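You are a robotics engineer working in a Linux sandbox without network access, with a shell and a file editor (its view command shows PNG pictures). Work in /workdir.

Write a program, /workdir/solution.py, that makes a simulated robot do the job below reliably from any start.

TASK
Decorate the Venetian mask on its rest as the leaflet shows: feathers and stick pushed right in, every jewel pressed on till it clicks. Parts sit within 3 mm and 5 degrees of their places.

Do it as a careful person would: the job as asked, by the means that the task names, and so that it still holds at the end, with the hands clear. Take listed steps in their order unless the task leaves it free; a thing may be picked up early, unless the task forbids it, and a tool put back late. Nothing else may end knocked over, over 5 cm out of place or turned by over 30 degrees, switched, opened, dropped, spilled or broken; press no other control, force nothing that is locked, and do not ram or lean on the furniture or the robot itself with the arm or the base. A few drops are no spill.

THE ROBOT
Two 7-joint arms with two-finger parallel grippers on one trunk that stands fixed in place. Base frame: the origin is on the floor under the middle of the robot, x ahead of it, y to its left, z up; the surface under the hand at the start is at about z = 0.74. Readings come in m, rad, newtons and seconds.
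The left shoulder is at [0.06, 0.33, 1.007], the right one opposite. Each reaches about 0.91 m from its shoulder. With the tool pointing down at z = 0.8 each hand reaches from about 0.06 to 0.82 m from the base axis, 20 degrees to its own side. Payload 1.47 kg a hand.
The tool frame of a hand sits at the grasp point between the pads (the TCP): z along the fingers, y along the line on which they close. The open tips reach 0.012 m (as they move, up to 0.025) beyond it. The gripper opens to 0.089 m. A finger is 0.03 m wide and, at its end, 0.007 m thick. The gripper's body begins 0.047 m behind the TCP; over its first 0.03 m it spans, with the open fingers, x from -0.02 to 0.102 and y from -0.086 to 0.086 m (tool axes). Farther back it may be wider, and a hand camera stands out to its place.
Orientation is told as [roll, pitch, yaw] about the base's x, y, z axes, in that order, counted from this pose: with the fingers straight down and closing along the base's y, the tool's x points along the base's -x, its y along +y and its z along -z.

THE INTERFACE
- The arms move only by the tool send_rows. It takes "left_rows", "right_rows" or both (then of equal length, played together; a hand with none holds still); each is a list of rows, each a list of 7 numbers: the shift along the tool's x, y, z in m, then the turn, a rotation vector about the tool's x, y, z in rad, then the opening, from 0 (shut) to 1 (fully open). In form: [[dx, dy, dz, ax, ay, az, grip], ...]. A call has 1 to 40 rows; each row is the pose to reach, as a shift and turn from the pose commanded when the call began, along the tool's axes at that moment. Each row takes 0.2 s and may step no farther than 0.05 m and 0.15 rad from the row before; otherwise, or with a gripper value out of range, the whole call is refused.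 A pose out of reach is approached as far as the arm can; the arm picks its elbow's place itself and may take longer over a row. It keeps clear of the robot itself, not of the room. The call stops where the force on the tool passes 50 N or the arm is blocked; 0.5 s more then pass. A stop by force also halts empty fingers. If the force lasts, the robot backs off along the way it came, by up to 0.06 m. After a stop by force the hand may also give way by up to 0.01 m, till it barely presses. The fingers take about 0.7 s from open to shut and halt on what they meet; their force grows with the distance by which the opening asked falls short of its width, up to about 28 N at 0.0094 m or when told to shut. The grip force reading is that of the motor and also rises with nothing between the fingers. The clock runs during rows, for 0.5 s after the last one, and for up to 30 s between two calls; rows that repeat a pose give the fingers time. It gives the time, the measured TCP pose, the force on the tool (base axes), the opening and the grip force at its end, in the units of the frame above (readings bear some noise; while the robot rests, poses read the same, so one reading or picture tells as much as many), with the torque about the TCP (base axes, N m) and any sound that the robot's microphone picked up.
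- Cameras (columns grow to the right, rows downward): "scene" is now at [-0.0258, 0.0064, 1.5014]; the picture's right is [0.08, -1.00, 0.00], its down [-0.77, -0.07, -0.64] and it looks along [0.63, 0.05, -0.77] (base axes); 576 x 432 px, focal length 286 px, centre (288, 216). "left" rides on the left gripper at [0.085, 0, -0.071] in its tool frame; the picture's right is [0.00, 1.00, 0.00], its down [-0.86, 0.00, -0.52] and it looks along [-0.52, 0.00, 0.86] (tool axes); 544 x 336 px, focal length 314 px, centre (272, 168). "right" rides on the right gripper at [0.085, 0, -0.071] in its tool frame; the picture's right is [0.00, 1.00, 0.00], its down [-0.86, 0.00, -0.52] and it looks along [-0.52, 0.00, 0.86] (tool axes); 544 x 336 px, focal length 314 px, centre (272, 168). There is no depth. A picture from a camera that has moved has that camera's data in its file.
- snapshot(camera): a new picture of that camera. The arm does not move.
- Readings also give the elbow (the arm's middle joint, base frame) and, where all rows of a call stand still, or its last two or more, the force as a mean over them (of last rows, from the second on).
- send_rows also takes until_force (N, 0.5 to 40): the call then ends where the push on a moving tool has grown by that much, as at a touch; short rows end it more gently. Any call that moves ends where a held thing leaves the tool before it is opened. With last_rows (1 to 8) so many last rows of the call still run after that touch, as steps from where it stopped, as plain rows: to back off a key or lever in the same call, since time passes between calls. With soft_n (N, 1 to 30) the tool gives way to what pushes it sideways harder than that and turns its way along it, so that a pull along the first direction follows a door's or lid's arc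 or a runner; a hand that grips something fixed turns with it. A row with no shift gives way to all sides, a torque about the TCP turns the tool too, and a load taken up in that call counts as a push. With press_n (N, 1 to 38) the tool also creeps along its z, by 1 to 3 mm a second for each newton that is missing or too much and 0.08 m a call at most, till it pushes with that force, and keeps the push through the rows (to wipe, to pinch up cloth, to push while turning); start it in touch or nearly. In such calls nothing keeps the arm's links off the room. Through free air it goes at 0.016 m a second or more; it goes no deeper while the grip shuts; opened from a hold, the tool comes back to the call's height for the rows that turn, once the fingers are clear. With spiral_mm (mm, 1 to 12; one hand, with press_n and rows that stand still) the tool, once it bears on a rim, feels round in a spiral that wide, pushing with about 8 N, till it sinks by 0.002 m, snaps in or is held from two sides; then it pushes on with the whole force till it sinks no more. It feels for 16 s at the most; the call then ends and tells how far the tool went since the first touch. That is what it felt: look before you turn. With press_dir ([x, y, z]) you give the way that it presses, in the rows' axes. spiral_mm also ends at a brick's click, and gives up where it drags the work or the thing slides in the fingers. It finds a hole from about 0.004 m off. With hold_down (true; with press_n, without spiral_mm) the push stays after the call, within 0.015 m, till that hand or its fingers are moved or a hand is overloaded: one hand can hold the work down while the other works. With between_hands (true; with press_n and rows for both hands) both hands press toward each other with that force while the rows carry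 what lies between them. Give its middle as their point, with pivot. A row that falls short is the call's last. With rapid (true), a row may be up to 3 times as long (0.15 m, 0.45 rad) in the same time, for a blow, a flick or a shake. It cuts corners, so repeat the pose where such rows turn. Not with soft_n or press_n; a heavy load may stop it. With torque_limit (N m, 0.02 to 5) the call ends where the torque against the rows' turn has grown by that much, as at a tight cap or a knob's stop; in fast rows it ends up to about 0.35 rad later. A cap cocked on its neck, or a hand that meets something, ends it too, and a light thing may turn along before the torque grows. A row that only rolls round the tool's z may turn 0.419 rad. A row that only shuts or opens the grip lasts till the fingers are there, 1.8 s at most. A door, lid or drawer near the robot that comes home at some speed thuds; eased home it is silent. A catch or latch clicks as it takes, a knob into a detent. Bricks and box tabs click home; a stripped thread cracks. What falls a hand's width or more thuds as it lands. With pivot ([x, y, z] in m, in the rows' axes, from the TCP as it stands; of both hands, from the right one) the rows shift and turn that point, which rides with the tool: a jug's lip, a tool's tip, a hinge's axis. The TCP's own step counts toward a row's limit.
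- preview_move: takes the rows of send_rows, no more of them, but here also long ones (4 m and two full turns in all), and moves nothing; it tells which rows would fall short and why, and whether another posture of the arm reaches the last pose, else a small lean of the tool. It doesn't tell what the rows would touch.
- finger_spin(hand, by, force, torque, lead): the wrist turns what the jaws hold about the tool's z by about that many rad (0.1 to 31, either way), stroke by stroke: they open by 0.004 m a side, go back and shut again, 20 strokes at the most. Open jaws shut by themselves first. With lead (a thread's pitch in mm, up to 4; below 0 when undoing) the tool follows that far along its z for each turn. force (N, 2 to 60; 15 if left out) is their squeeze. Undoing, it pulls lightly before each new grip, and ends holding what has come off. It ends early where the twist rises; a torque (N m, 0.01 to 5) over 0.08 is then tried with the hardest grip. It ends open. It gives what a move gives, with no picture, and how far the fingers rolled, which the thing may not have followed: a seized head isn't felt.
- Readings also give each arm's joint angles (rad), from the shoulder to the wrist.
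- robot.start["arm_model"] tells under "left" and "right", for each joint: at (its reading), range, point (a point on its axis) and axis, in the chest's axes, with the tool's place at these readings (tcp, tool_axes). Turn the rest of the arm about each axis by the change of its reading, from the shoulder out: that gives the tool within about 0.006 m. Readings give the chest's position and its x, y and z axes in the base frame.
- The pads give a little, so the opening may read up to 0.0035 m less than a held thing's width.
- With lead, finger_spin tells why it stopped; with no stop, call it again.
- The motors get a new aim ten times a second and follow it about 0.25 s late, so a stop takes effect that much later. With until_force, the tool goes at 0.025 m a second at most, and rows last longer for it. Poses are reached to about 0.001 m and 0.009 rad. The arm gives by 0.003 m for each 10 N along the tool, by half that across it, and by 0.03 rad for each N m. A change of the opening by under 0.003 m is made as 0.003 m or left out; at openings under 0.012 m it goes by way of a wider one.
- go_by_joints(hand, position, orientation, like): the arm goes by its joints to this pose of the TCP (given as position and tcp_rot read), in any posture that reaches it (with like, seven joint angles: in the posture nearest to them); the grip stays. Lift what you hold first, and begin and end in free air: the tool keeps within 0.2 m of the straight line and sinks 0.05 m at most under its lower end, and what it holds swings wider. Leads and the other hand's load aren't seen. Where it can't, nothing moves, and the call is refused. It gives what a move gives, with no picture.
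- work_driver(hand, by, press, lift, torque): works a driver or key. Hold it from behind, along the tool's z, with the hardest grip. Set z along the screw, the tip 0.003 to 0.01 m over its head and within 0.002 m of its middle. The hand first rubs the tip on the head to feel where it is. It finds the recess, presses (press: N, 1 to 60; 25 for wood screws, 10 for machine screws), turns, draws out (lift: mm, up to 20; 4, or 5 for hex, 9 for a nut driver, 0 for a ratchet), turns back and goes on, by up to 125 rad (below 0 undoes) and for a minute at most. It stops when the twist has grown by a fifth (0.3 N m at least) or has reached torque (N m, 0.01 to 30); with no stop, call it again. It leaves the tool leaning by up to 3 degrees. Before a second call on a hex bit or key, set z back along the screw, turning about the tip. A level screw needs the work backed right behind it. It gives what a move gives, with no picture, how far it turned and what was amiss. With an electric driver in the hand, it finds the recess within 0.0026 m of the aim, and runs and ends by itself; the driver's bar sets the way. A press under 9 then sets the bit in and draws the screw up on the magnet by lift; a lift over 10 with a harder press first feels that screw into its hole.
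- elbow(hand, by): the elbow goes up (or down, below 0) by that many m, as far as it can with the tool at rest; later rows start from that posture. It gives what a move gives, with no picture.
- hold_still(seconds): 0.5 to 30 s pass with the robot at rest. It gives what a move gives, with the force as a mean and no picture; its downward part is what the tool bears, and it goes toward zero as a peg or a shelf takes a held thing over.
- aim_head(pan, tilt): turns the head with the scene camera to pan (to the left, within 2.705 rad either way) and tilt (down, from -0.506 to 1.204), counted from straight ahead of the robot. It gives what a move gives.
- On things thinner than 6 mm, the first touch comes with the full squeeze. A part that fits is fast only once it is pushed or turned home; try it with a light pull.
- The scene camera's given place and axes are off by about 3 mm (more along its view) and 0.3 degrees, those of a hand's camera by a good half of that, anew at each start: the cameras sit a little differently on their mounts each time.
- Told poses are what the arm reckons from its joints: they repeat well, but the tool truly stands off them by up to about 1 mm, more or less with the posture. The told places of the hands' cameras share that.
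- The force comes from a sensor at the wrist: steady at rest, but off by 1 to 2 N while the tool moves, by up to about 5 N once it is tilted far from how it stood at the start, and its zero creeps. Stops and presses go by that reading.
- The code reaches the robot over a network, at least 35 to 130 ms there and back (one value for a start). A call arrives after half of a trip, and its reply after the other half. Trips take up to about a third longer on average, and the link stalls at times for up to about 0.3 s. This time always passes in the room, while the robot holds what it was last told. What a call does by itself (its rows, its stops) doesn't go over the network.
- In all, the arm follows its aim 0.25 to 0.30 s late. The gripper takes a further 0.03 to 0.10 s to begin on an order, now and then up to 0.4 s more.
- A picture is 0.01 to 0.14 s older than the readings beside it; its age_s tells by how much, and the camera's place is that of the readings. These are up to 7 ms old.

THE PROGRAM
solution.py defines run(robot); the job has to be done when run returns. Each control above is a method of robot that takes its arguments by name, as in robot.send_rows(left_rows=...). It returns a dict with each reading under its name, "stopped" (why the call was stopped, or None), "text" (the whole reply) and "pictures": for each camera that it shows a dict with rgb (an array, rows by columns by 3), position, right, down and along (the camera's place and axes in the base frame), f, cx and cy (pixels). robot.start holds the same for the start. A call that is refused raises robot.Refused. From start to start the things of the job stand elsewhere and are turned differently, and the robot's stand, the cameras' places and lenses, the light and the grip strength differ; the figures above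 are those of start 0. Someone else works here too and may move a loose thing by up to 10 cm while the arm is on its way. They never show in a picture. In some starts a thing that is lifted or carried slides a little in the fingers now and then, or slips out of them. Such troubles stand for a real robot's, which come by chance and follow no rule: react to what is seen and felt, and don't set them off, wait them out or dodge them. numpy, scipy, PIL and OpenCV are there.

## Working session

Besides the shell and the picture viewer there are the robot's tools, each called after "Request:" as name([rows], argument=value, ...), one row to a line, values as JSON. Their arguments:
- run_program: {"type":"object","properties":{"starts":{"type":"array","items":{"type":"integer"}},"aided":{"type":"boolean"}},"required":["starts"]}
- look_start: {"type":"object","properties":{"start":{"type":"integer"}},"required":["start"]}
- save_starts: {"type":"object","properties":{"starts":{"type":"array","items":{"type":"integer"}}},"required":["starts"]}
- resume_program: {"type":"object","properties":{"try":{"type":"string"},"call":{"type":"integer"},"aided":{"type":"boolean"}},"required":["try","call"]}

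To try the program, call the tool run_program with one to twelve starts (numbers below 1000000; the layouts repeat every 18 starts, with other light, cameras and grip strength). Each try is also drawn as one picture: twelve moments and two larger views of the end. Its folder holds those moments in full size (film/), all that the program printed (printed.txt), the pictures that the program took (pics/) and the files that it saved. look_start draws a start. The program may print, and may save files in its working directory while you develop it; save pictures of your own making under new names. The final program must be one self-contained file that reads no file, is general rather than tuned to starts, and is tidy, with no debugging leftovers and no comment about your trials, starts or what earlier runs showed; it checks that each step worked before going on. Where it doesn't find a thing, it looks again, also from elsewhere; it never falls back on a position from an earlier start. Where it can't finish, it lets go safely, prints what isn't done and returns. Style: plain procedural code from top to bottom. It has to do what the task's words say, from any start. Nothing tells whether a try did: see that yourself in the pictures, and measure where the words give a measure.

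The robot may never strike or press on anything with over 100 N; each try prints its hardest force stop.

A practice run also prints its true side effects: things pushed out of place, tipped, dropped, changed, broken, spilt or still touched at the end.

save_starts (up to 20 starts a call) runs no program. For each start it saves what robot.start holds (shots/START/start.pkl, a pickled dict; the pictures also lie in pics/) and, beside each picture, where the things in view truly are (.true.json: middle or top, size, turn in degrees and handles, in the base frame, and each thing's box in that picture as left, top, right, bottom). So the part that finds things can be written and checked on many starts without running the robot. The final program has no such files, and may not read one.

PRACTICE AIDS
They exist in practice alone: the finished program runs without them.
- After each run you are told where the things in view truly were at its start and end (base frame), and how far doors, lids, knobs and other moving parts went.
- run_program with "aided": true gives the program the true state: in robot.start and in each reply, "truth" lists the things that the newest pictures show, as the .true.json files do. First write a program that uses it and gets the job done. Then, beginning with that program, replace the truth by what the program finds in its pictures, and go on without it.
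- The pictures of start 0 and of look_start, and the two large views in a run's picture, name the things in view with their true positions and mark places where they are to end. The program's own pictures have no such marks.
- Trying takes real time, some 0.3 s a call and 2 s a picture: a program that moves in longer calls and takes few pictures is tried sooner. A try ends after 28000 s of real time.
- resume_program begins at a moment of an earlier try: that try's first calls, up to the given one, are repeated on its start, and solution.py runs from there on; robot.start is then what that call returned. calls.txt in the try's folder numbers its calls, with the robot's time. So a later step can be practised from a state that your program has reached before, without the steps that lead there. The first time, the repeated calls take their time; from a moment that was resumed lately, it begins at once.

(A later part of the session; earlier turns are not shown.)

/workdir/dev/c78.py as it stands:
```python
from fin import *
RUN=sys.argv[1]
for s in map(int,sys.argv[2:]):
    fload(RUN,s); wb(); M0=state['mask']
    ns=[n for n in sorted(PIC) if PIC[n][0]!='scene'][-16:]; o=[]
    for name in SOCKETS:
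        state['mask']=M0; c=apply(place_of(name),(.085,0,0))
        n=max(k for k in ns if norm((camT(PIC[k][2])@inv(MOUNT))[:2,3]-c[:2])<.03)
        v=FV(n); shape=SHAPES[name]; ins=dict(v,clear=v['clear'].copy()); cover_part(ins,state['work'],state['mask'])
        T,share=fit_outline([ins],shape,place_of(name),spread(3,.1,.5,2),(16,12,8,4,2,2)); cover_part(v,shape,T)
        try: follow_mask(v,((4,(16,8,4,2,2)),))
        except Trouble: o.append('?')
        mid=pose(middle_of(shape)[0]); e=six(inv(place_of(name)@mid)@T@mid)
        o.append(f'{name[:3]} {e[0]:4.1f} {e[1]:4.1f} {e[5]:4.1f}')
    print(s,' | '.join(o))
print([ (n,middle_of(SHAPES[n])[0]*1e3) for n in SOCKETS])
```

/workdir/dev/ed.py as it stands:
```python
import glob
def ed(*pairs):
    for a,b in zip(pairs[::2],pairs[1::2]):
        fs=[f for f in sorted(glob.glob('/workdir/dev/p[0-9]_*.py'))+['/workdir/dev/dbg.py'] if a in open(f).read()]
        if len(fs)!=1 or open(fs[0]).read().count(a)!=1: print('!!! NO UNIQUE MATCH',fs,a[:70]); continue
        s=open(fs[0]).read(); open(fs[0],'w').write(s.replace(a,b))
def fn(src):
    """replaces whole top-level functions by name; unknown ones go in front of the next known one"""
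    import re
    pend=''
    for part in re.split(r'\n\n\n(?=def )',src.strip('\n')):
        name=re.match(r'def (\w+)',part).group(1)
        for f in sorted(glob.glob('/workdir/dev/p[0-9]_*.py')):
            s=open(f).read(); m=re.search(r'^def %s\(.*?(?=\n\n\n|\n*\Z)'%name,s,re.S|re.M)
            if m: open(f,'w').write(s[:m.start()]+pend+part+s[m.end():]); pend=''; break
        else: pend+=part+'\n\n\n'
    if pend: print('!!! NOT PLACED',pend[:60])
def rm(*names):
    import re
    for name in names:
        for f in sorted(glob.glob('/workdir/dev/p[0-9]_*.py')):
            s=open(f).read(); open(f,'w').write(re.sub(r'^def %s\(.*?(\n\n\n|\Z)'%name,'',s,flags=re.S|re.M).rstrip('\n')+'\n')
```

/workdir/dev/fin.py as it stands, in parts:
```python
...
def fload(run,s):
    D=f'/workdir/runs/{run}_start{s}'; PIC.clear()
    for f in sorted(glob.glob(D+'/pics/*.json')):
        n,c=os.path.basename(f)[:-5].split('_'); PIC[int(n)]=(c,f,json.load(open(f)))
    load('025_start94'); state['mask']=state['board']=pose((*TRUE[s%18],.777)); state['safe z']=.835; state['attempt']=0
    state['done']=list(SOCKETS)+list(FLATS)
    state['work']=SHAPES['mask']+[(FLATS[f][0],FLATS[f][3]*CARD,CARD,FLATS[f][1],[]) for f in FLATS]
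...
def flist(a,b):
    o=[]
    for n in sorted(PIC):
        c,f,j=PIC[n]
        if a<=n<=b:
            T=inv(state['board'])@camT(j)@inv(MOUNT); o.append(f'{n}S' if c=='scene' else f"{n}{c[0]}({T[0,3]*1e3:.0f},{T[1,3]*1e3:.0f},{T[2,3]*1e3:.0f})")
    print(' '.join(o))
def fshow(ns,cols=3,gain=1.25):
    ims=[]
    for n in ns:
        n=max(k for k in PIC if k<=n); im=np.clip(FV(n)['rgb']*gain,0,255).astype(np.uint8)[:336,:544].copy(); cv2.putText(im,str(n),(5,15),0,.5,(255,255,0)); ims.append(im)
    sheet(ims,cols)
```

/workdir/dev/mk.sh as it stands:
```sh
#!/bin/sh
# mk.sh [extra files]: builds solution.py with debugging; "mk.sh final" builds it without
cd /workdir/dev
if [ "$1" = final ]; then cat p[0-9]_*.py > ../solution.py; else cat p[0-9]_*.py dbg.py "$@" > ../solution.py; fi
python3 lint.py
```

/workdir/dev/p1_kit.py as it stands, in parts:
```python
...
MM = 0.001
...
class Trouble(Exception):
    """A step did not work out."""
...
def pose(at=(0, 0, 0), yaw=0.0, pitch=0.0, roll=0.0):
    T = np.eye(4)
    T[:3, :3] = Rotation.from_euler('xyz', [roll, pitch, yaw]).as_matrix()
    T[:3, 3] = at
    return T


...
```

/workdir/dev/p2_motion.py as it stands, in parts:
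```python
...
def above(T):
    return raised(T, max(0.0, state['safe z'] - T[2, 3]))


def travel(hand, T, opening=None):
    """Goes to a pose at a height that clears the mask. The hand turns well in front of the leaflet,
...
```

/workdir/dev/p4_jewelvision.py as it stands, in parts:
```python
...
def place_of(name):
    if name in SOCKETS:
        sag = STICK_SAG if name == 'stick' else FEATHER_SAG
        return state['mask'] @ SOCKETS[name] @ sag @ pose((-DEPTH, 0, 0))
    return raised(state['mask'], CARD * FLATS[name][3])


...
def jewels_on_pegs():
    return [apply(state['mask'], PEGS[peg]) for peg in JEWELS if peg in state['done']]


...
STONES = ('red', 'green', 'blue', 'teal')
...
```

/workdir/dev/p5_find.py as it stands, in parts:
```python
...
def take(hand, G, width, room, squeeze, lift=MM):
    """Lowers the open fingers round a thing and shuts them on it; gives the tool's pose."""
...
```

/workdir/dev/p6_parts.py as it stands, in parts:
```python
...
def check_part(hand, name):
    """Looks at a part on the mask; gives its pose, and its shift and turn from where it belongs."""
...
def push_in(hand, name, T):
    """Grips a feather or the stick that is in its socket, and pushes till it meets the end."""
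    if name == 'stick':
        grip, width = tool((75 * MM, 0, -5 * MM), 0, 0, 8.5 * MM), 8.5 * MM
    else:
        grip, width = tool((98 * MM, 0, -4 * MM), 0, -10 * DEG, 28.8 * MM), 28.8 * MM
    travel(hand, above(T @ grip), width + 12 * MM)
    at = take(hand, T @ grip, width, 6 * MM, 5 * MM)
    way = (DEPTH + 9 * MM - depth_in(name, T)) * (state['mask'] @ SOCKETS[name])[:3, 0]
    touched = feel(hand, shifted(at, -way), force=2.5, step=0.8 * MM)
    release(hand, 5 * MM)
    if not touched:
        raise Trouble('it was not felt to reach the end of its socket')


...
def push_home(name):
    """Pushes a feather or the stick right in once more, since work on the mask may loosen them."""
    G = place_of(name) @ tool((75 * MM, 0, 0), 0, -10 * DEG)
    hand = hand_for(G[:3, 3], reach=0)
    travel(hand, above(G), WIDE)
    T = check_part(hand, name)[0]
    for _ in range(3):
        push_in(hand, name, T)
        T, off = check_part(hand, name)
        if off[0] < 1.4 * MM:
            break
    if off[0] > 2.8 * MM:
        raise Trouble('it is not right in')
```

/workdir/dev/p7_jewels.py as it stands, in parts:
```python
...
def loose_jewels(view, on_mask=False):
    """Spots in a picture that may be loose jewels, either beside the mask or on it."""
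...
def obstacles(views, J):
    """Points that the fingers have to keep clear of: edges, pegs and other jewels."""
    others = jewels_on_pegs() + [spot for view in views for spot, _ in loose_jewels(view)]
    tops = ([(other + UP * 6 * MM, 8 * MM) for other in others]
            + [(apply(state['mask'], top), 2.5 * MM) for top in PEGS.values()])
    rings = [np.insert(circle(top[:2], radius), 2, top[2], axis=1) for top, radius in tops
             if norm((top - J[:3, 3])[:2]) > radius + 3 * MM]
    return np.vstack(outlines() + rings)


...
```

```bash
cd /workdir/dev; cat > e15.py <<'E'
from ed import *
ed('''    others = jewels_on_pegs() + [spot for view in views for spot, _ in loose_jewels(view)]
''','''    others = jewels_on_pegs() + [spot for view in views for spot, amounts in loose_jewels(view)
                                 if max(amounts[c] for c in (*STONES, 'gold')) > 0.03]
''',
'''    travel(hand, above(T @ grip), width + 12 * MM)
    at = take(hand, T @ grip, width, 6 * MM, 5 * MM)
''','''    travel(hand, above(T @ grip), width + 16 * MM)
    at = take(hand, T @ grip, width, 8 * MM, 5 * MM)
''',
'''    """Pushes a feather or the stick right in once more, since work on the mask may loosen them."""
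''','''    """Pushes a feather or the stick right in once more, since work on the mask may loosen them.
    The jaws shut on the socket's line, which also sets them straight."""
''',
'''    T = check_part(hand, name)[0]
    for _ in range(3):
        push_in(hand, name, T)
        T, off = check_part(hand, name)
        if off[0] < 1.4 * MM:
            break
    if off[0] > 2.8 * MM:
        raise Trouble('it is not right in')
''','''    out, aside = check_part(hand, name)[1][:2]
    for _ in range(3):
        push_in(hand, name, place_of(name) @ pose((out, 0, 0)))
        out, aside = check_part(hand, name)[1][:2]
        if max(out, abs(aside)) < 1.4 * MM:
            break
    if max(out, abs(aside)) > 2.8 * MM:
        raise Trouble('it is not right in')
''')
E
python3 e15.py; cat > c79.py <<'E'
from fin import *
fload('035',204); flist(335,500)
fload('035',208); flist(240,300)
E
python3 c79.py
```

```text
340r(-161,28,57) 343r(-160,188,57) 346r(-123,107,24) 354r(-126,120,133) 356r(-265,154,58) 358r(-264,-7,57) 361r(-227,78,13) 370r(35,-45,53) 377r(-126,121,132) 381l(-126,269,132) 383l(-10,169,163) 385l(-90,430,233) 387l(-125,-80,132) 390r(-11,-169,163) 393l(85,270,202) 397l(71,0,202) 399l(59,430,233) 402r(-126,-279,132) 404r(85,-268,203) 406r(-183,-333,58) 408r(-183,-172,58) 410r(-91,-429,232) 412r(59,-429,232) 414r(-183,-435,58) 417r(-183,-276,57) 430l(-10,170,163) 432l(-112,140,81) 434l(-111,-21,81) 437l(-88,47,24) 445l(36,46,53) 458l(-247,104,57) 460l(-248,264,57) 463l(-211,184,14) 471l(19,-96,54) 484l(-158,72,57) 486l(-158,232,58) 489l(-121,152,24) 498l(5,-46,52)
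240r(-60,-200,31) 248r(-50,-94,44) 255r(-50,-92,59) 258l(91,155,64) 260l(91,199,29) 276r(71,3,203) 279l(90,154,65) 281l(90,201,28) 290l(29,2,41) 296l(29,2,58) 298l(-125,122,132) 300l(-261,200,58)
```

```bash
cd /workdir/dev; python3 - <<'E'
from fin import *
fload('035',204); fshow([346,354,383,430,432,437])
E
```

```text
(no output)
```

View /workdir/pics/a.png

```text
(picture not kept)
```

```bash
cd /workdir/dev; ./mk.sh final; cd ..; cp solution.py dev/final_036.py; awk 'length>100' solution.py | wc -l; diff dev/final_035.py solution.py | grep '^>'
```

```text
1732 lines
0
>     travel(hand, above(T @ grip), width + 16 * MM)
>     at = take(hand, T @ grip, width, 8 * MM, 5 * MM)
>     """Pushes a feather or the stick right in once more, since work on the mask may loosen them.
>     The jaws shut on the socket's line, which also sets them straight."""
>     out, aside = check_part(hand, name)[1][:2]
>         push_in(hand, name, place_of(name) @ pose((out, 0, 0)))
>         out, aside = check_part(hand, name)[1][:2]
>         if max(out, abs(aside)) < 1.4 * MM:
>     if max(out, abs(aside)) > 2.8 * MM:
>     others = jewels_on_pegs() + [spot for view in views for spot, amounts in loose_jewels(view)
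>                                  if max(amounts[c] for c in (*STONES, 'gold')) > 0.03]
```

Request:
run_program(starts=[216,217,219,220,221,222,223,224,225,227,231,233], aided=false)

```text
start 216: the program ran to its end; ended at 947 s after 503 calls; force stops 0; side effects: none; picture: runs/036_start216/film.png
truly, at the start (base frame, m): lilac crown middle [0.563, 0.46, 0.761], turned -90.0 degrees; pink petal middle [0.566, 0.328, 0.761], turned -90.0 degrees; left yellow brow middle [0.444, 0.465, 0.761], turned -90.0 degrees; left pink frill middle [0.466, 0.335, 0.761], turned -90.0 degrees; right yellow brow middle [0.428, -0.205, 0.761], turned -90.0 degrees; right pink frill middle [0.426, -0.075, 0.761], turned -90.0 degrees; purple feather middle [0.606, -0.148, 0.765], turned -180.0 degrees; orange feather middle [0.552, -0.205, 0.765], turned -180.0 degrees; teal feather middle [0.498, -0.148, 0.765], turned -180.0 degrees; gold stick middle [0.333, -0.181, 0.765], turned -180.0 degrees; card mask middle [0.477, 0.13, 0.774], turned -90.0 degrees; mask work board middle [0.458, 0.13, 0.758], turned -90.0 degrees; mask leaflet middle [0.784, 0.237, 0.873], turned -93.0 degrees
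truly, at the end (base frame, m): lilac crown middle [0.519, 0.131, 0.779], turned -90.0 degrees; pink petal middle [0.505, 0.131, 0.783], turned -89.0 degrees; left yellow brow middle [0.481, 0.199, 0.779], turned -90.0 degrees; left pink frill middle [0.435, 0.231, 0.779], turned -89.0 degrees; right yellow brow middle [0.481, 0.064, 0.779], turned -90.0 degrees; right pink frill middle [0.436, 0.032, 0.779], turned -90.0 degrees; purple feather middle [0.578, 0.209, 0.763], turned -56.0 degrees; orange feather middle [0.602, 0.131, 0.763], turned -90.0 degrees; teal feather middle [0.579, 0.054, 0.763], turned -123.0 degrees; gold stick middle [0.374, -0.003, 0.762], turned 122.0 degrees; blue jewel middle [0.5, 0.04, 0.788], turned -29.0 degrees; red tape gun middle [0.487, -0.636, 0.769], turned 10.0 degrees; brown carton left bottom flap middle [0.408, -0.81, 0.748], turned to 0.0 degrees (shut 90.0, open 0.0); brown carton front bottom flap middle [0.404, -0.845, 0.742], turned to 0.0 degrees (shut 90.0, open 0.0); brown carton left wall middle [0.493, -0.81, 0.748], turned to 2.0 degrees (shut 90.0, open 0.0); brown carton middle [0.493, -0.845, 0.742], turned -90.0 degrees
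truly, parts that move: brown carton left bottom flap turns from 90 (shut) to 0 (open) degrees: 0 at the start, 0 to 0 on the way, 0 at the end; brown carton front bottom flap turns from 90 (shut) to 0 (open) degrees: 0 at the start, 0 to 0 on the way, 0 at the end; brown carton left wall turns from 90 (shut) to 0 (open) degrees: 2 at the start, 2 to 2 on the way, 2 at the end; brown carton left top flap turns from 90 (shut) to 0 (open) degrees: 0 at the start, 0 to 0 on the way, 0 at the end
The mask is decorated.

start 217: the program ran to its end; ended at 934 s after 505 calls; force stops 0; side effects: none; picture: runs/036_start217/film.png
truly, at the start (base frame, m): lilac crown middle [0.513, 0.26, 0.761], turned -90.0 degrees; pink petal middle [0.516, 0.128, 0.761], turned -90.0 degrees; left yellow brow middle [0.394, 0.265, 0.761], turned -90.0 degrees; left pink frill middle [0.416, 0.135, 0.761], turned -90.0 degrees; right yellow brow middle [0.378, -0.405, 0.761], turned -90.0 degrees; right pink frill middle [0.376, -0.275, 0.761], turned -90.0 degrees; purple feather middle [0.556, -0.348, 0.765], turned -180.0 degrees; orange feather middle [0.502, -0.405, 0.765], turned -180.0 degrees; teal feather middle [0.448, -0.348, 0.765], turned -180.0 degrees; gold stick middle [0.283, -0.381, 0.765], turned -180.0 degrees; red jewel middle [0.313, -0.008, 0.758], turned -90.0 degrees; green jewel middle [0.313, 0.037, 0.757], turned -90.0 degrees; blue jewel middle [0.313, 0.082, 0.757], turned -90.0 degrees; blue jewel middle [0.313, 0.127, 0.757], turned -90.0 degrees; card mask middle [0.427, -0.07, 0.774], turned -90.0 degrees; mask work board middle [0.408, -0.07, 0.758], turned -90.0 degrees
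truly, at the end (base frame, m): lilac crown middle [0.47, -0.069, 0.779], turned -90.0 degrees; pink petal middle [0.455, -0.069, 0.783], turned -90.0 degrees; left yellow brow middle [0.431, -0.001, 0.779], turned -90.0 degrees; left pink frill middle [0.386, 0.03, 0.779], turned -89.0 degrees; right yellow brow middle [0.431, -0.137, 0.779], turned -90.0 degrees; right pink frill middle [0.385, -0.169, 0.779], turned -91.0 degrees; purple feather middle [0.529, 0.009, 0.763], turned -56.0 degrees; orange feather middle [0.553, -0.07, 0.763], turned -90.0 degrees; teal feather middle [0.528, -0.147, 0.763], turned -124.0 degrees; gold stick middle [0.323, -0.201, 0.762], turned 122.0 degrees; blue jewel middle [0.451, 0.022, 0.788], turned -150.0 degrees; folded teal t-shirt middle [0.563, -0.604, 0.771], turned -89.0 degrees; red tape gun middle [0.437, -0.836, 0.769], turned 10.0 degrees; folded teal t-shirt middle [0.573, -0.6, 0.75], turned -91.0 degrees
The mask is decorated.

start 219: the program ran to its end; ended at 1020 s after 561 calls; force stops 0; side effects: none; picture: runs/036_start219/film.png
truly, at the start (base frame, m): lilac crown middle [0.613, 0.26, 0.761], turned -90.0 degrees; pink petal middle [0.616, 0.128, 0.761], turned -90.0 degrees; left yellow brow middle [0.494, 0.265, 0.761], turned -90.0 degrees; left pink frill middle [0.516, 0.135, 0.761], turned -90.0 degrees; right yellow brow middle [0.478, -0.405, 0.761], turned -90.0 degrees; right pink frill middle [0.476, -0.275, 0.761], turned -90.0 degrees; purple feather middle [0.656, -0.348, 0.765], turned -180.0 degrees; orange feather middle [0.602, -0.405, 0.765], turned -180.0 degrees; teal feather middle [0.548, -0.348, 0.765], turned -180.0 degrees; gold stick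 middle [0.383, -0.381, 0.765], turned -180.0 degrees; red jewel middle [0.413, -0.008, 0.758], turned -90.0 degrees; white pearl stud middle [0.369, -0.281, 0.758], turned -122.0 degrees; green jewel middle [0.413, 0.037, 0.757], turned -90.0 degrees; green jewel middle [0.31, 0.013, 0.746], turned 23.0 degrees; blue jewel middle [0.413, 0.082, 0.757], turned -90.0 degrees; blue jewel middle [0.319, 0.074, 0.746], turned 124.0 degrees
truly, at the end (base frame, m): lilac crown middle [0.569, -0.07, 0.779], turned -90.0 degrees; pink petal middle [0.554, -0.07, 0.783], turned -90.0 degrees; left yellow brow middle [0.53, -0.002, 0.779], turned -91.0 degrees; left pink frill middle [0.486, 0.03, 0.779], turned -90.0 degrees; right yellow brow middle [0.53, -0.137, 0.779], turned -91.0 degrees; right pink frill middle [0.485, -0.169, 0.779], turned -91.0 degrees; purple feather middle [0.629, 0.007, 0.763], turned -57.0 degrees; orange feather middle [0.652, -0.07, 0.763], turned -90.0 degrees; teal feather middle [0.628, -0.148, 0.763], turned -124.0 degrees; gold stick middle [0.422, -0.202, 0.762], turned 121.0 degrees; red jewel middle [0.546, -0.07, 0.793], turned -90.0 degrees; blue jewel middle [0.55, 0.021, 0.788], turned 56.0 degrees; red tape gun middle [0.537, -0.836, 0.769], turned 10.0 degrees; folded teal t-shirt middle [0.663, -0.604, 0.771], turned -89.0 degrees; folded teal t-shirt middle [0.673, -0.6, 0.75], turned -91.0 degrees
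The mask is decorated.

start 220: the program ran to its end; ended at 1075 s after 606 calls; force stops 0; side effects: none; picture: runs/036_start220/film.png
truly, at the start (base frame, m): lilac crown middle [0.563, 0.41, 0.761], turned -90.0 degrees; pink petal middle [0.566, 0.278, 0.761], turned -90.0 degrees; left yellow brow middle [0.444, 0.415, 0.761], turned -90.0 degrees; left pink frill middle [0.466, 0.285, 0.761], turned -90.0 degrees; right yellow brow middle [0.428, -0.255, 0.761], turned -90.0 degrees; right pink frill middle [0.426, -0.125, 0.761], turned -90.0 degrees; purple feather middle [0.606, -0.198, 0.765], turned 180.0 degrees; orange feather middle [0.552, -0.255, 0.765], turned 180.0 degrees; teal feather middle [0.498, -0.198, 0.765], turned 180.0 degrees; gold stick middle [0.333, -0.231, 0.765], turned -180.0 degrees; red jewel middle [0.363, 0.142, 0.758], turned -90.0 degrees; green jewel middle [0.363, 0.187, 0.757], turned -90.0 degrees; blue jewel middle [0.353, 0.219, 0.757], turned 131.0 degrees; blue jewel middle [0.318, 0.232, 0.757], turned -90.0 degrees; card mask middle [0.477, 0.08, 0.774], turned -90.0 degrees; mask work board middle [0.458, 0.08, 0.758], turned -90.0 degrees
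truly, at the end (base frame, m): lilac crown middle [0.52, 0.081, 0.779], turned -90.0 degrees; pink petal middle [0.505, 0.081, 0.783], turned -91.0 degrees; left yellow brow middle [0.481, 0.148, 0.779], turned -90.0 degrees; left pink frill middle [0.436, 0.18, 0.779], turned -90.0 degrees; right yellow brow middle [0.481, 0.014, 0.779], turned -90.0 degrees; right pink frill middle [0.436, -0.019, 0.779], turned -91.0 degrees; purple feather middle [0.578, 0.159, 0.763], turned -56.0 degrees; orange feather middle [0.602, 0.081, 0.763], turned -90.0 degrees; teal feather middle [0.579, 0.003, 0.763], turned -124.0 degrees; gold stick middle [0.374, -0.053, 0.762], turned 122.0 degrees; blue jewel middle [0.5, -0.01, 0.788], turned -175.0 degrees; red tape gun middle [0.487, -0.686, 0.769], turned 10.0 degrees; brown carton left bottom flap middle [0.408, -0.86, 0.748], turned to 0.0 degrees (shut 90.0, open 0.0); brown carton front bottom flap middle [0.404, -0.895, 0.742], turned to 0.0 degrees (shut 90.0, open 0.0); brown carton left wall middle [0.493, -0.86, 0.748], turned to 2.0 degrees (shut 90.0, open 0.0); folded teal t-shirt middle [0.613, -0.455, 0.771], turned -89.0 degrees
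truly, parts that move: brown carton left bottom flap turns from 90 (shut) to 0 (open) degrees: 0 at the start, 0 to 0 on the way, 0 at the end; brown carton front bottom flap turns from 90 (shut) to 0 (open) degrees: 0 at the start, 0 to 0 on the way, 0 at the end; brown carton left wall turns from 90 (shut) to 0 (open) degrees: 2 at the start, 2 to 2 on the way, 2 at the end
right crown: the jewel has been moved
The mask is decorated.

start 221: the program ran to its end; ended at 1026 s after 572 calls; force stops 0; side effects: none; picture: runs/036_start221/film.png
truly, at the start (base frame, m): lilac crown middle [0.663, 0.36, 0.761], turned -90.0 degrees; pink petal middle [0.666, 0.228, 0.761], turned -90.0 degrees; left yellow brow middle [0.544, 0.365, 0.761], turned -90.0 degrees; left pink frill middle [0.566, 0.235, 0.761], turned -90.0 degrees; right yellow brow middle [0.528, -0.305, 0.761], turned -90.0 degrees; right pink frill middle [0.526, -0.175, 0.761], turned -90.0 degrees; purple feather middle [0.706, -0.248, 0.765], turned 180.0 degrees; orange feather middle [0.652, -0.305, 0.765], turned 180.0 degrees; teal feather middle [0.598, -0.248, 0.765], turned 180.0 degrees; gold stick middle [0.433, -0.281, 0.765], turned -180.0 degrees; red jewel middle [0.463, 0.092, 0.758], turned -90.0 degrees; white pearl stud middle [0.452, 0.315, 0.758], turned 90.0 degrees; green jewel middle [0.463, 0.137, 0.757], turned -90.0 degrees; green jewel middle [0.418, 0.137, 0.757], turned -90.0 degrees; blue jewel middle [0.463, 0.182, 0.757], turned -90.0 degrees; blue jewel middle [0.369, 0.177, 0.746], turned -32.0 degrees
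truly, at the end (base frame, m): lilac crown middle [0.619, 0.031, 0.779], turned -90.0 degrees; pink petal middle [0.605, 0.03, 0.783], turned -90.0 degrees; left yellow brow middle [0.58, 0.098, 0.779], turned -90.0 degrees; left pink frill middle [0.535, 0.13, 0.779], turned -89.0 degrees; right yellow brow middle [0.581, -0.037, 0.779], turned -90.0 degrees; right pink frill middle [0.536, -0.07, 0.779], turned -89.0 degrees; purple feather middle [0.678, 0.108, 0.763], turned -56.0 degrees; orange feather middle [0.702, 0.031, 0.763], turned -89.0 degrees; teal feather middle [0.679, -0.047, 0.763], turned -123.0 degrees; gold stick middle [0.474, -0.104, 0.762], turned 122.0 degrees; red tape gun middle [0.587, -0.736, 0.769], turned 10.0 degrees
The mask is decorated.

start 222: the program ran to its end; ended at 965 s after 541 calls; force stops 0; side effects: none; picture: runs/036_start222/film.png
truly, at the start (base frame, m): lilac crown middle [0.613, 0.36, 0.761], turned -90.0 degrees; pink petal middle [0.616, 0.228, 0.761], turned -90.0 degrees; left yellow brow middle [0.494, 0.365, 0.761], turned -90.0 degrees; left pink frill middle [0.516, 0.235, 0.761], turned -90.0 degrees; right yellow brow middle [0.478, -0.305, 0.761], turned -90.0 degrees; right pink frill middle [0.476, -0.175, 0.761], turned -90.0 degrees; purple feather middle [0.656, -0.248, 0.765], turned -180.0 degrees; orange feather middle [0.602, -0.305, 0.765], turned -180.0 degrees; teal feather middle [0.548, -0.248, 0.765], turned -180.0 degrees; gold stick middle [0.383, -0.281, 0.765], turned -180.0 degrees; red jewel middle [0.413, 0.092, 0.758], turned -90.0 degrees; white pearl stud middle [0.307, -0.039, 0.747], turned -142.0 degrees; green jewel middle [0.413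, 0.137, 0.757], turned -90.0 degrees; green jewel middle [0.307, 0.104, 0.746], turned 164.0 degrees; blue jewel middle [0.413, 0.182, 0.757], turned -90.0 degrees; blue jewel middle [0.378, 0.174, 0.757], turned 86.0 degrees
truly, at the end (base frame, m): lilac crown middle [0.57, 0.03, 0.779], turned -90.0 degrees; pink petal middle [0.555, 0.03, 0.783], turned -90.0 degrees; left yellow brow middle [0.53, 0.098, 0.779], turned -90.0 degrees; left pink frill middle [0.485, 0.129, 0.779], turned -90.0 degrees; right yellow brow middle [0.531, -0.037, 0.779], turned -90.0 degrees; right pink frill middle [0.486, -0.07, 0.779], turned -91.0 degrees; purple feather middle [0.628, 0.109, 0.763], turned -55.0 degrees; orange feather middle [0.652, 0.03, 0.763], turned -90.0 degrees; teal feather middle [0.63, -0.048, 0.763], turned -124.0 degrees; gold stick middle [0.423, -0.102, 0.762], turned 121.0 degrees; red tape gun middle [0.537, -0.736, 0.769], turned 10.0 degrees; brown carton left bottom flap middle [0.458, -0.91, 0.748], turned to 0.0 degrees (shut 90.0, open 0.0); folded teal t-shirt middle [0.663, -0.504, 0.771], turned -89.0 degrees
truly, parts that move: brown carton left bottom flap turns from 90 (shut) to 0 (open) degrees: 0 at the start, 0 to 0 on the way, 0 at the end
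The mask is decorated.

start 223: the program ran to its end; ended at 1336 s after 682 calls; force stops 0; side effects: none; picture: runs/036_start223/film.png
truly, at the start (base frame, m): lilac crown middle [0.663, 0.36, 0.761], turned -90.0 degrees; pink petal middle [0.666, 0.228, 0.761], turned -90.0 degrees; left yellow brow middle [0.544, 0.365, 0.761], turned -90.0 degrees; left pink frill middle [0.566, 0.235, 0.761], turned -90.0 degrees; right yellow brow middle [0.528, -0.305, 0.761], turned -90.0 degrees; right pink frill middle [0.526, -0.175, 0.761], turned -90.0 degrees; purple feather middle [0.706, -0.248, 0.765], turned 180.0 degrees; orange feather middle [0.652, -0.305, 0.765], turned 180.0 degrees; teal feather middle [0.598, -0.248, 0.765], turned 180.0 degrees; gold stick middle [0.433, -0.281, 0.765], turned -180.0 degrees; red jewel middle [0.446, 0.054, 0.758], turned -111.0 degrees; white pearl stud middle [0.375, -0.017, 0.747], turned 1.0 degrees; green jewel middle [0.463, 0.137, 0.757], turned -90.0 degrees; green jewel middle [0.39, 0.149, 0.757], turned 50.0 degrees; blue jewel middle [0.463, 0.182, 0.757], turned -90.0 degrees; blue jewel middle [0.375, 0.186, 0.746], turned 21.0 degrees
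truly, at the end (base frame, m): lilac crown middle [0.619, 0.031, 0.779], turned -90.0 degrees; pink petal middle [0.605, 0.031, 0.783], turned -90.0 degrees; left yellow brow middle [0.581, 0.099, 0.779], turned -90.0 degrees; left pink frill middle [0.536, 0.13, 0.779], turned -89.0 degrees; right yellow brow middle [0.581, -0.037, 0.779], turned -90.0 degrees; right pink frill middle [0.536, -0.069, 0.779], turned -90.0 degrees; purple feather middle [0.679, 0.108, 0.763], turned -57.0 degrees; orange feather middle [0.702, 0.031, 0.763], turned -90.0 degrees; teal feather middle [0.679, -0.047, 0.763], turned -123.0 degrees; gold stick middle [0.474, -0.103, 0.762], turned 122.0 degrees; red tape gun middle [0.587, -0.736, 0.769], turned 10.0 degrees
left frill: it slipped out of the fingers
left frill: it had to be laid straight first
left outer brow: its jewel was not found
The mask is decorated.

start 224: the program ran to its end; ended at 949 s after 528 calls; force stops 0; side effects: none; picture: runs/036_start224/film.png
truly, at the start (base frame, m): lilac crown middle [0.613, 0.36, 0.761], turned -90.0 degrees; pink petal middle [0.616, 0.228, 0.761], turned -90.0 degrees; left yellow brow middle [0.494, 0.365, 0.761], turned -90.0 degrees; left pink frill middle [0.516, 0.235, 0.761], turned -90.0 degrees; right yellow brow middle [0.478, -0.305, 0.761], turned -90.0 degrees; right pink frill middle [0.476, -0.175, 0.761], turned -90.0 degrees; purple feather middle [0.656, -0.248, 0.765], turned -180.0 degrees; orange feather middle [0.602, -0.305, 0.765], turned -180.0 degrees; teal feather middle [0.548, -0.248, 0.765], turned -180.0 degrees; gold stick middle [0.383, -0.281, 0.765], turned -180.0 degrees; red jewel middle [0.413, 0.092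, 0.758], turned -90.0 degrees; white pearl stud middle [0.382, 0.038, 0.758], turned -109.0 degrees; green jewel middle [0.413, 0.137, 0.757], turned -90.0 degrees; green jewel middle [0.372, 0.114, 0.757], turned -102.0 degrees; blue jewel middle [0.413, 0.182, 0.757], turned -90.0 degrees; blue jewel middle [0.368, 0.182, 0.757], turned -90.0 degrees
truly, at the end (base frame, m): lilac crown middle [0.569, 0.031, 0.779], turned -90.0 degrees; pink petal middle [0.555, 0.031, 0.783], turned -89.0 degrees; left yellow brow middle [0.531, 0.099, 0.779], turned -90.0 degrees; left pink frill middle [0.487, 0.13, 0.779], turned -91.0 degrees; right yellow brow middle [0.53, -0.037, 0.779], turned -90.0 degrees; right pink frill middle [0.485, -0.069, 0.779], turned -91.0 degrees; purple feather middle [0.629, 0.109, 0.763], turned -56.0 degrees; orange feather middle [0.653, 0.031, 0.763], turned -90.0 degrees; teal feather middle [0.628, -0.047, 0.763], turned -124.0 degrees; gold stick middle [0.423, -0.102, 0.762], turned 122.0 degrees; red tape gun middle [0.537, -0.736, 0.769], turned 10.0 degrees; brown carton left bottom flap middle [0.458, -0.91, 0.748], turned to 0.0 degrees (shut 90.0, open 0.0); folded teal t-shirt middle [0.663, -0.504, 0.771], turned -89.0 degrees
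truly, parts that move: brown carton left bottom flap turns from 90 (shut) to 0 (open) degrees: 0 at the start, 0 to 0 on the way, 0 at the end
The mask is decorated.

start 225: the program ran to its end; ended at 1222 s after 662 calls; force stops 0; side effects: none; picture: runs/036_start225/film.png
truly, at the start (base frame, m): lilac crown middle [0.563, 0.41, 0.761], turned -90.0 degrees; pink petal middle [0.566, 0.278, 0.761], turned -90.0 degrees; left yellow brow middle [0.444, 0.415, 0.761], turned -90.0 degrees; left pink frill middle [0.466, 0.285, 0.761], turned -90.0 degrees; right yellow brow middle [0.428, -0.255, 0.761], turned -90.0 degrees; right pink frill middle [0.426, -0.125, 0.761], turned -90.0 degrees; purple feather middle [0.606, -0.198, 0.765], turned -180.0 degrees; orange feather middle [0.552, -0.255, 0.765], turned -180.0 degrees; teal feather middle [0.498, -0.198, 0.765], turned -180.0 degrees; gold stick middle [0.333, -0.231, 0.765], turned -180.0 degrees; red jewel middle [0.336, 0.141, 0.758], turned -29.0 degrees; green jewel middle [0.365, 0.205, 0.757], turned -93.0 degrees; blue jewel middle [0.333, 0.246, 0.757], turned 11.0 degrees; blue jewel middle [0.375, 0.297, 0.757], turned -43.0 degrees; teal jewel middle [0.376, 0.374, 0.757], turned -49.0 degrees; card mask middle [0.477, 0.08, 0.774], turned -90.0 degrees
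truly, at the end (base frame, m): lilac crown middle [0.519, 0.081, 0.779], turned -90.0 degrees; pink petal middle [0.504, 0.081, 0.783], turned -90.0 degrees; left yellow brow middle [0.48, 0.149, 0.779], turned -90.0 degrees; left pink frill middle [0.436, 0.18, 0.779], turned -91.0 degrees; right yellow brow middle [0.479, 0.013, 0.779], turned -90.0 degrees; right pink frill middle [0.434, -0.018, 0.779], turned -91.0 degrees; purple feather middle [0.578, 0.159, 0.763], turned -56.0 degrees; orange feather middle [0.602, 0.081, 0.763], turned -89.0 degrees; teal feather middle [0.578, 0.003, 0.763], turned -124.0 degrees; gold stick middle [0.371, -0.052, 0.762], turned 121.0 degrees; blue jewel middle [0.499, -0.01, 0.788], turned 71.0 degrees; red tape gun middle [0.487, -0.686, 0.769], turned 10.0 degrees; brown carton left bottom flap middle [0.408, -0.86, 0.748], turned to 0.0 degrees (shut 90.0, open 0.0); brown carton front bottom flap middle [0.405, -0.895, 0.742], turned to 0.0 degrees (shut 90.0, open 0.0); brown carton left wall middle [0.493, -0.86, 0.748], turned to 2.0 degrees (shut 90.0, open 0.0); folded teal t-shirt middle [0.613, -0.454, 0.771], turned -89.0 degrees
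truly, parts that move: brown carton left bottom flap turns from 90 (shut) to 0 (open) degrees: 0 at the start, 0 to 0 on the way, 0 at the end; brown carton front bottom flap turns from 90 (shut) to 0 (open) degrees: 0 at the start, 0 to 0 on the way, 0 at the end; brown carton left wall turns from 90 (shut) to 0 (open) degrees: 2 at the start, 2 to 2 on the way, 2 at the end
right frill: it has shifted in the fingers
The mask is decorated.

start 227: the program ran to its end; ended at 991 s after 551 calls; force stops 1, the hardest at 77 N; side effects: none; picture: runs/036_start227/film.png
truly, at the start (base frame, m): lilac crown middle [0.613, 0.26, 0.761], turned -90.0 degrees; pink petal middle [0.616, 0.128, 0.761], turned -90.0 degrees; left yellow brow middle [0.494, 0.265, 0.761], turned -90.0 degrees; left pink frill middle [0.516, 0.135, 0.761], turned -90.0 degrees; right yellow brow middle [0.478, -0.405, 0.761], turned -90.0 degrees; right pink frill middle [0.476, -0.275, 0.761], turned -90.0 degrees; purple feather middle [0.656, -0.348, 0.765], turned -180.0 degrees; orange feather middle [0.602, -0.405, 0.765], turned -180.0 degrees; teal feather middle [0.548, -0.348, 0.765], turned -180.0 degrees; gold stick middle [0.383, -0.381, 0.765], turned -180.0 degrees; red jewel middle [0.418, -0.042, 0.758], turned 56.0 degrees; white pearl stud middle [0.383, -0.069, 0.758], turned 19.0 degrees; green jewel middle [0.413, 0.037, 0.757], turned -90.0 degrees; blue jewel middle [0.413, 0.082, 0.757], turned -90.0 degrees; blue jewel middle [0.444, 0.148, 0.757], turned -33.0 degrees; teal jewel middle [0.419, 0.205, 0.757], turned 77.0 degrees
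truly, at the end (base frame, m): lilac crown middle [0.57, -0.07, 0.779], turned -90.0 degrees; pink petal middle [0.555, -0.07, 0.783], turned -90.0 degrees; left yellow brow middle [0.531, -0.003, 0.779], turned -90.0 degrees; left pink frill middle [0.486, 0.03, 0.779], turned -93.0 degrees; right yellow brow middle [0.531, -0.137, 0.779], turned -90.0 degrees; right pink frill middle [0.485, -0.169, 0.779], turned -92.0 degrees; purple feather middle [0.628, 0.008, 0.763], turned -56.0 degrees; orange feather middle [0.652, -0.07, 0.763], turned -90.0 degrees; teal feather middle [0.628, -0.148, 0.763], turned -124.0 degrees; gold stick middle [0.423, -0.202, 0.762], turned 121.0 degrees; blue jewel middle [0.55, 0.021, 0.788], turned -124.0 degrees; red tape gun middle [0.537, -0.836, 0.769], turned 10.0 degrees; folded teal t-shirt middle [0.663, -0.604, 0.771], turned -89.0 degrees; folded teal t-shirt middle [0.673, -0.6, 0.75], turned -91.0 degrees
upper middle: the jewel has been moved
The mask is decorated.

start 231: the program ran to its end; ended at 1041 s after 564 calls; force stops 0; side effects: none; picture: runs/036_start231/film.png
truly, at the start (base frame, m): lilac crown middle [0.563, 0.31, 0.761], turned -90.0 degrees; pink petal middle [0.566, 0.178, 0.761], turned -90.0 degrees; left yellow brow middle [0.444, 0.315, 0.761], turned -90.0 degrees; left pink frill middle [0.466, 0.185, 0.761], turned -90.0 degrees; right yellow brow middle [0.428, -0.355, 0.761], turned -90.0 degrees; right pink frill middle [0.426, -0.225, 0.761], turned -90.0 degrees; purple feather middle [0.606, -0.298, 0.765], turned -180.0 degrees; orange feather middle [0.552, -0.355, 0.765], turned -180.0 degrees; teal feather middle [0.498, -0.298, 0.765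], turned -180.0 degrees; gold stick middle [0.333, -0.331, 0.765], turned -180.0 degrees; red jewel middle [0.354, 0.018, 0.758], turned -63.0 degrees; green jewel middle [0.363, 0.087, 0.757], turned -90.0 degrees; blue jewel middle [0.363, 0.132, 0.757], turned -90.0 degrees; blue jewel middle [0.363, 0.177, 0.757], turned -90.0 degrees; teal jewel middle [0.401, 0.194, 0.757], turned 151.0 degrees; card mask middle [0.477, -0.02, 0.774], turned -90.0 degrees
truly, at the end (base frame, m): lilac crown middle [0.519, -0.019, 0.779], turned -91.0 degrees; pink petal middle [0.504, -0.019, 0.783], turned -91.0 degrees; left yellow brow middle [0.481, 0.049, 0.779], turned -90.0 degrees; left pink frill middle [0.436, 0.081, 0.779], turned -89.0 degrees; right yellow brow middle [0.48, -0.086, 0.779], turned -91.0 degrees; right pink frill middle [0.435, -0.118, 0.779], turned -92.0 degrees; purple feather middle [0.579, 0.058, 0.763], turned -56.0 degrees; orange feather middle [0.602, -0.02, 0.763], turned -90.0 degrees; teal feather middle [0.578, -0.097, 0.763], turned -124.0 degrees; gold stick middle [0.373, -0.151, 0.762], turned 121.0 degrees; blue jewel middle [0.501, 0.072, 0.788], turned 40.0 degrees; red tape gun middle [0.487, -0.786, 0.769], turned 10.0 degrees; folded teal t-shirt middle [0.613, -0.554, 0.771], turned -89.0 degrees; folded teal t-shirt middle [0.623, -0.55, 0.75], turned -91.0 degrees
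The mask is decorated.

start 233: the program ran to its end; ended at 1073 s after 588 calls; force stops 0; side effects: none; picture: runs/036_start233/film.png
truly, at the start (base frame, m): lilac crown middle [0.613, 0.36, 0.761], turned -90.0 degrees; pink petal middle [0.616, 0.228, 0.761], turned -90.0 degrees; left yellow brow middle [0.494, 0.365, 0.761], turned -90.0 degrees; left pink frill middle [0.516, 0.235, 0.761], turned -90.0 degrees; right yellow brow middle [0.478, -0.305, 0.761], turned -90.0 degrees; right pink frill middle [0.476, -0.175, 0.761], turned -90.0 degrees; purple feather middle [0.656, -0.248, 0.765], turned -180.0 degrees; orange feather middle [0.602, -0.305, 0.765], turned -180.0 degrees; teal feather middle [0.548, -0.248, 0.765], turned -180.0 degrees; gold stick middle [0.383, -0.281, 0.765], turned -180.0 degrees; red jewel middle [0.413, 0.092, 0.758], turned -90.0 degrees; white pearl stud middle [0.314, -0.135, 0.747], turned -16.0 degrees; green jewel middle [0.4, 0.143, 0.757], turned -16.0 degrees; green jewel middle [0.308, 0.126, 0.746], turned 45.0 degrees; blue jewel middle [0.413, 0.182, 0.757], turned -90.0 degrees; blue jewel middle [0.379, 0.175, 0.757], turned 28.0 degrees
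truly, at the end (base frame, m): lilac crown middle [0.57, 0.03, 0.779], turned -90.0 degrees; pink petal middle [0.554, 0.031, 0.783], turned -91.0 degrees; left yellow brow middle [0.531, 0.098, 0.779], turned -90.0 degrees; left pink frill middle [0.486, 0.13, 0.779], turned -92.0 degrees; right yellow brow middle [0.53, -0.037, 0.779], turned -90.0 degrees; right pink frill middle [0.485, -0.069, 0.779], turned -91.0 degrees; purple feather middle [0.629, 0.108, 0.763], turned -56.0 degrees; orange feather middle [0.652, 0.03, 0.763], turned -91.0 degrees; teal feather middle [0.628, -0.048, 0.763], turned -124.0 degrees; gold stick middle [0.423, -0.102, 0.762], turned 122.0 degrees; red jewel middle [0.546, 0.03, 0.793], turned -90.0 degrees; red tape gun middle [0.537, -0.736, 0.769], turned 10.0 degrees; brown carton left bottom flap middle [0.458, -0.91, 0.748], turned to 0.0 degrees (shut 90.0, open 0.0); folded teal t-shirt middle [0.663, -0.504, 0.771], turned -89.0 degrees
truly, parts that move: brown carton left bottom flap turns from 90 (shut) to 0 (open) degrees: 0 at the start, 0 to 0 on the way, 0 at the end
right brow: it slipped out of the fingers
right brow: it slipped out of the fingers
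right brow: stopped in row 1 (right hand): the held thing left the tool; the commanded pose is now the measured one
right brow: it had to be laid straight first
The mask is decorated.
```

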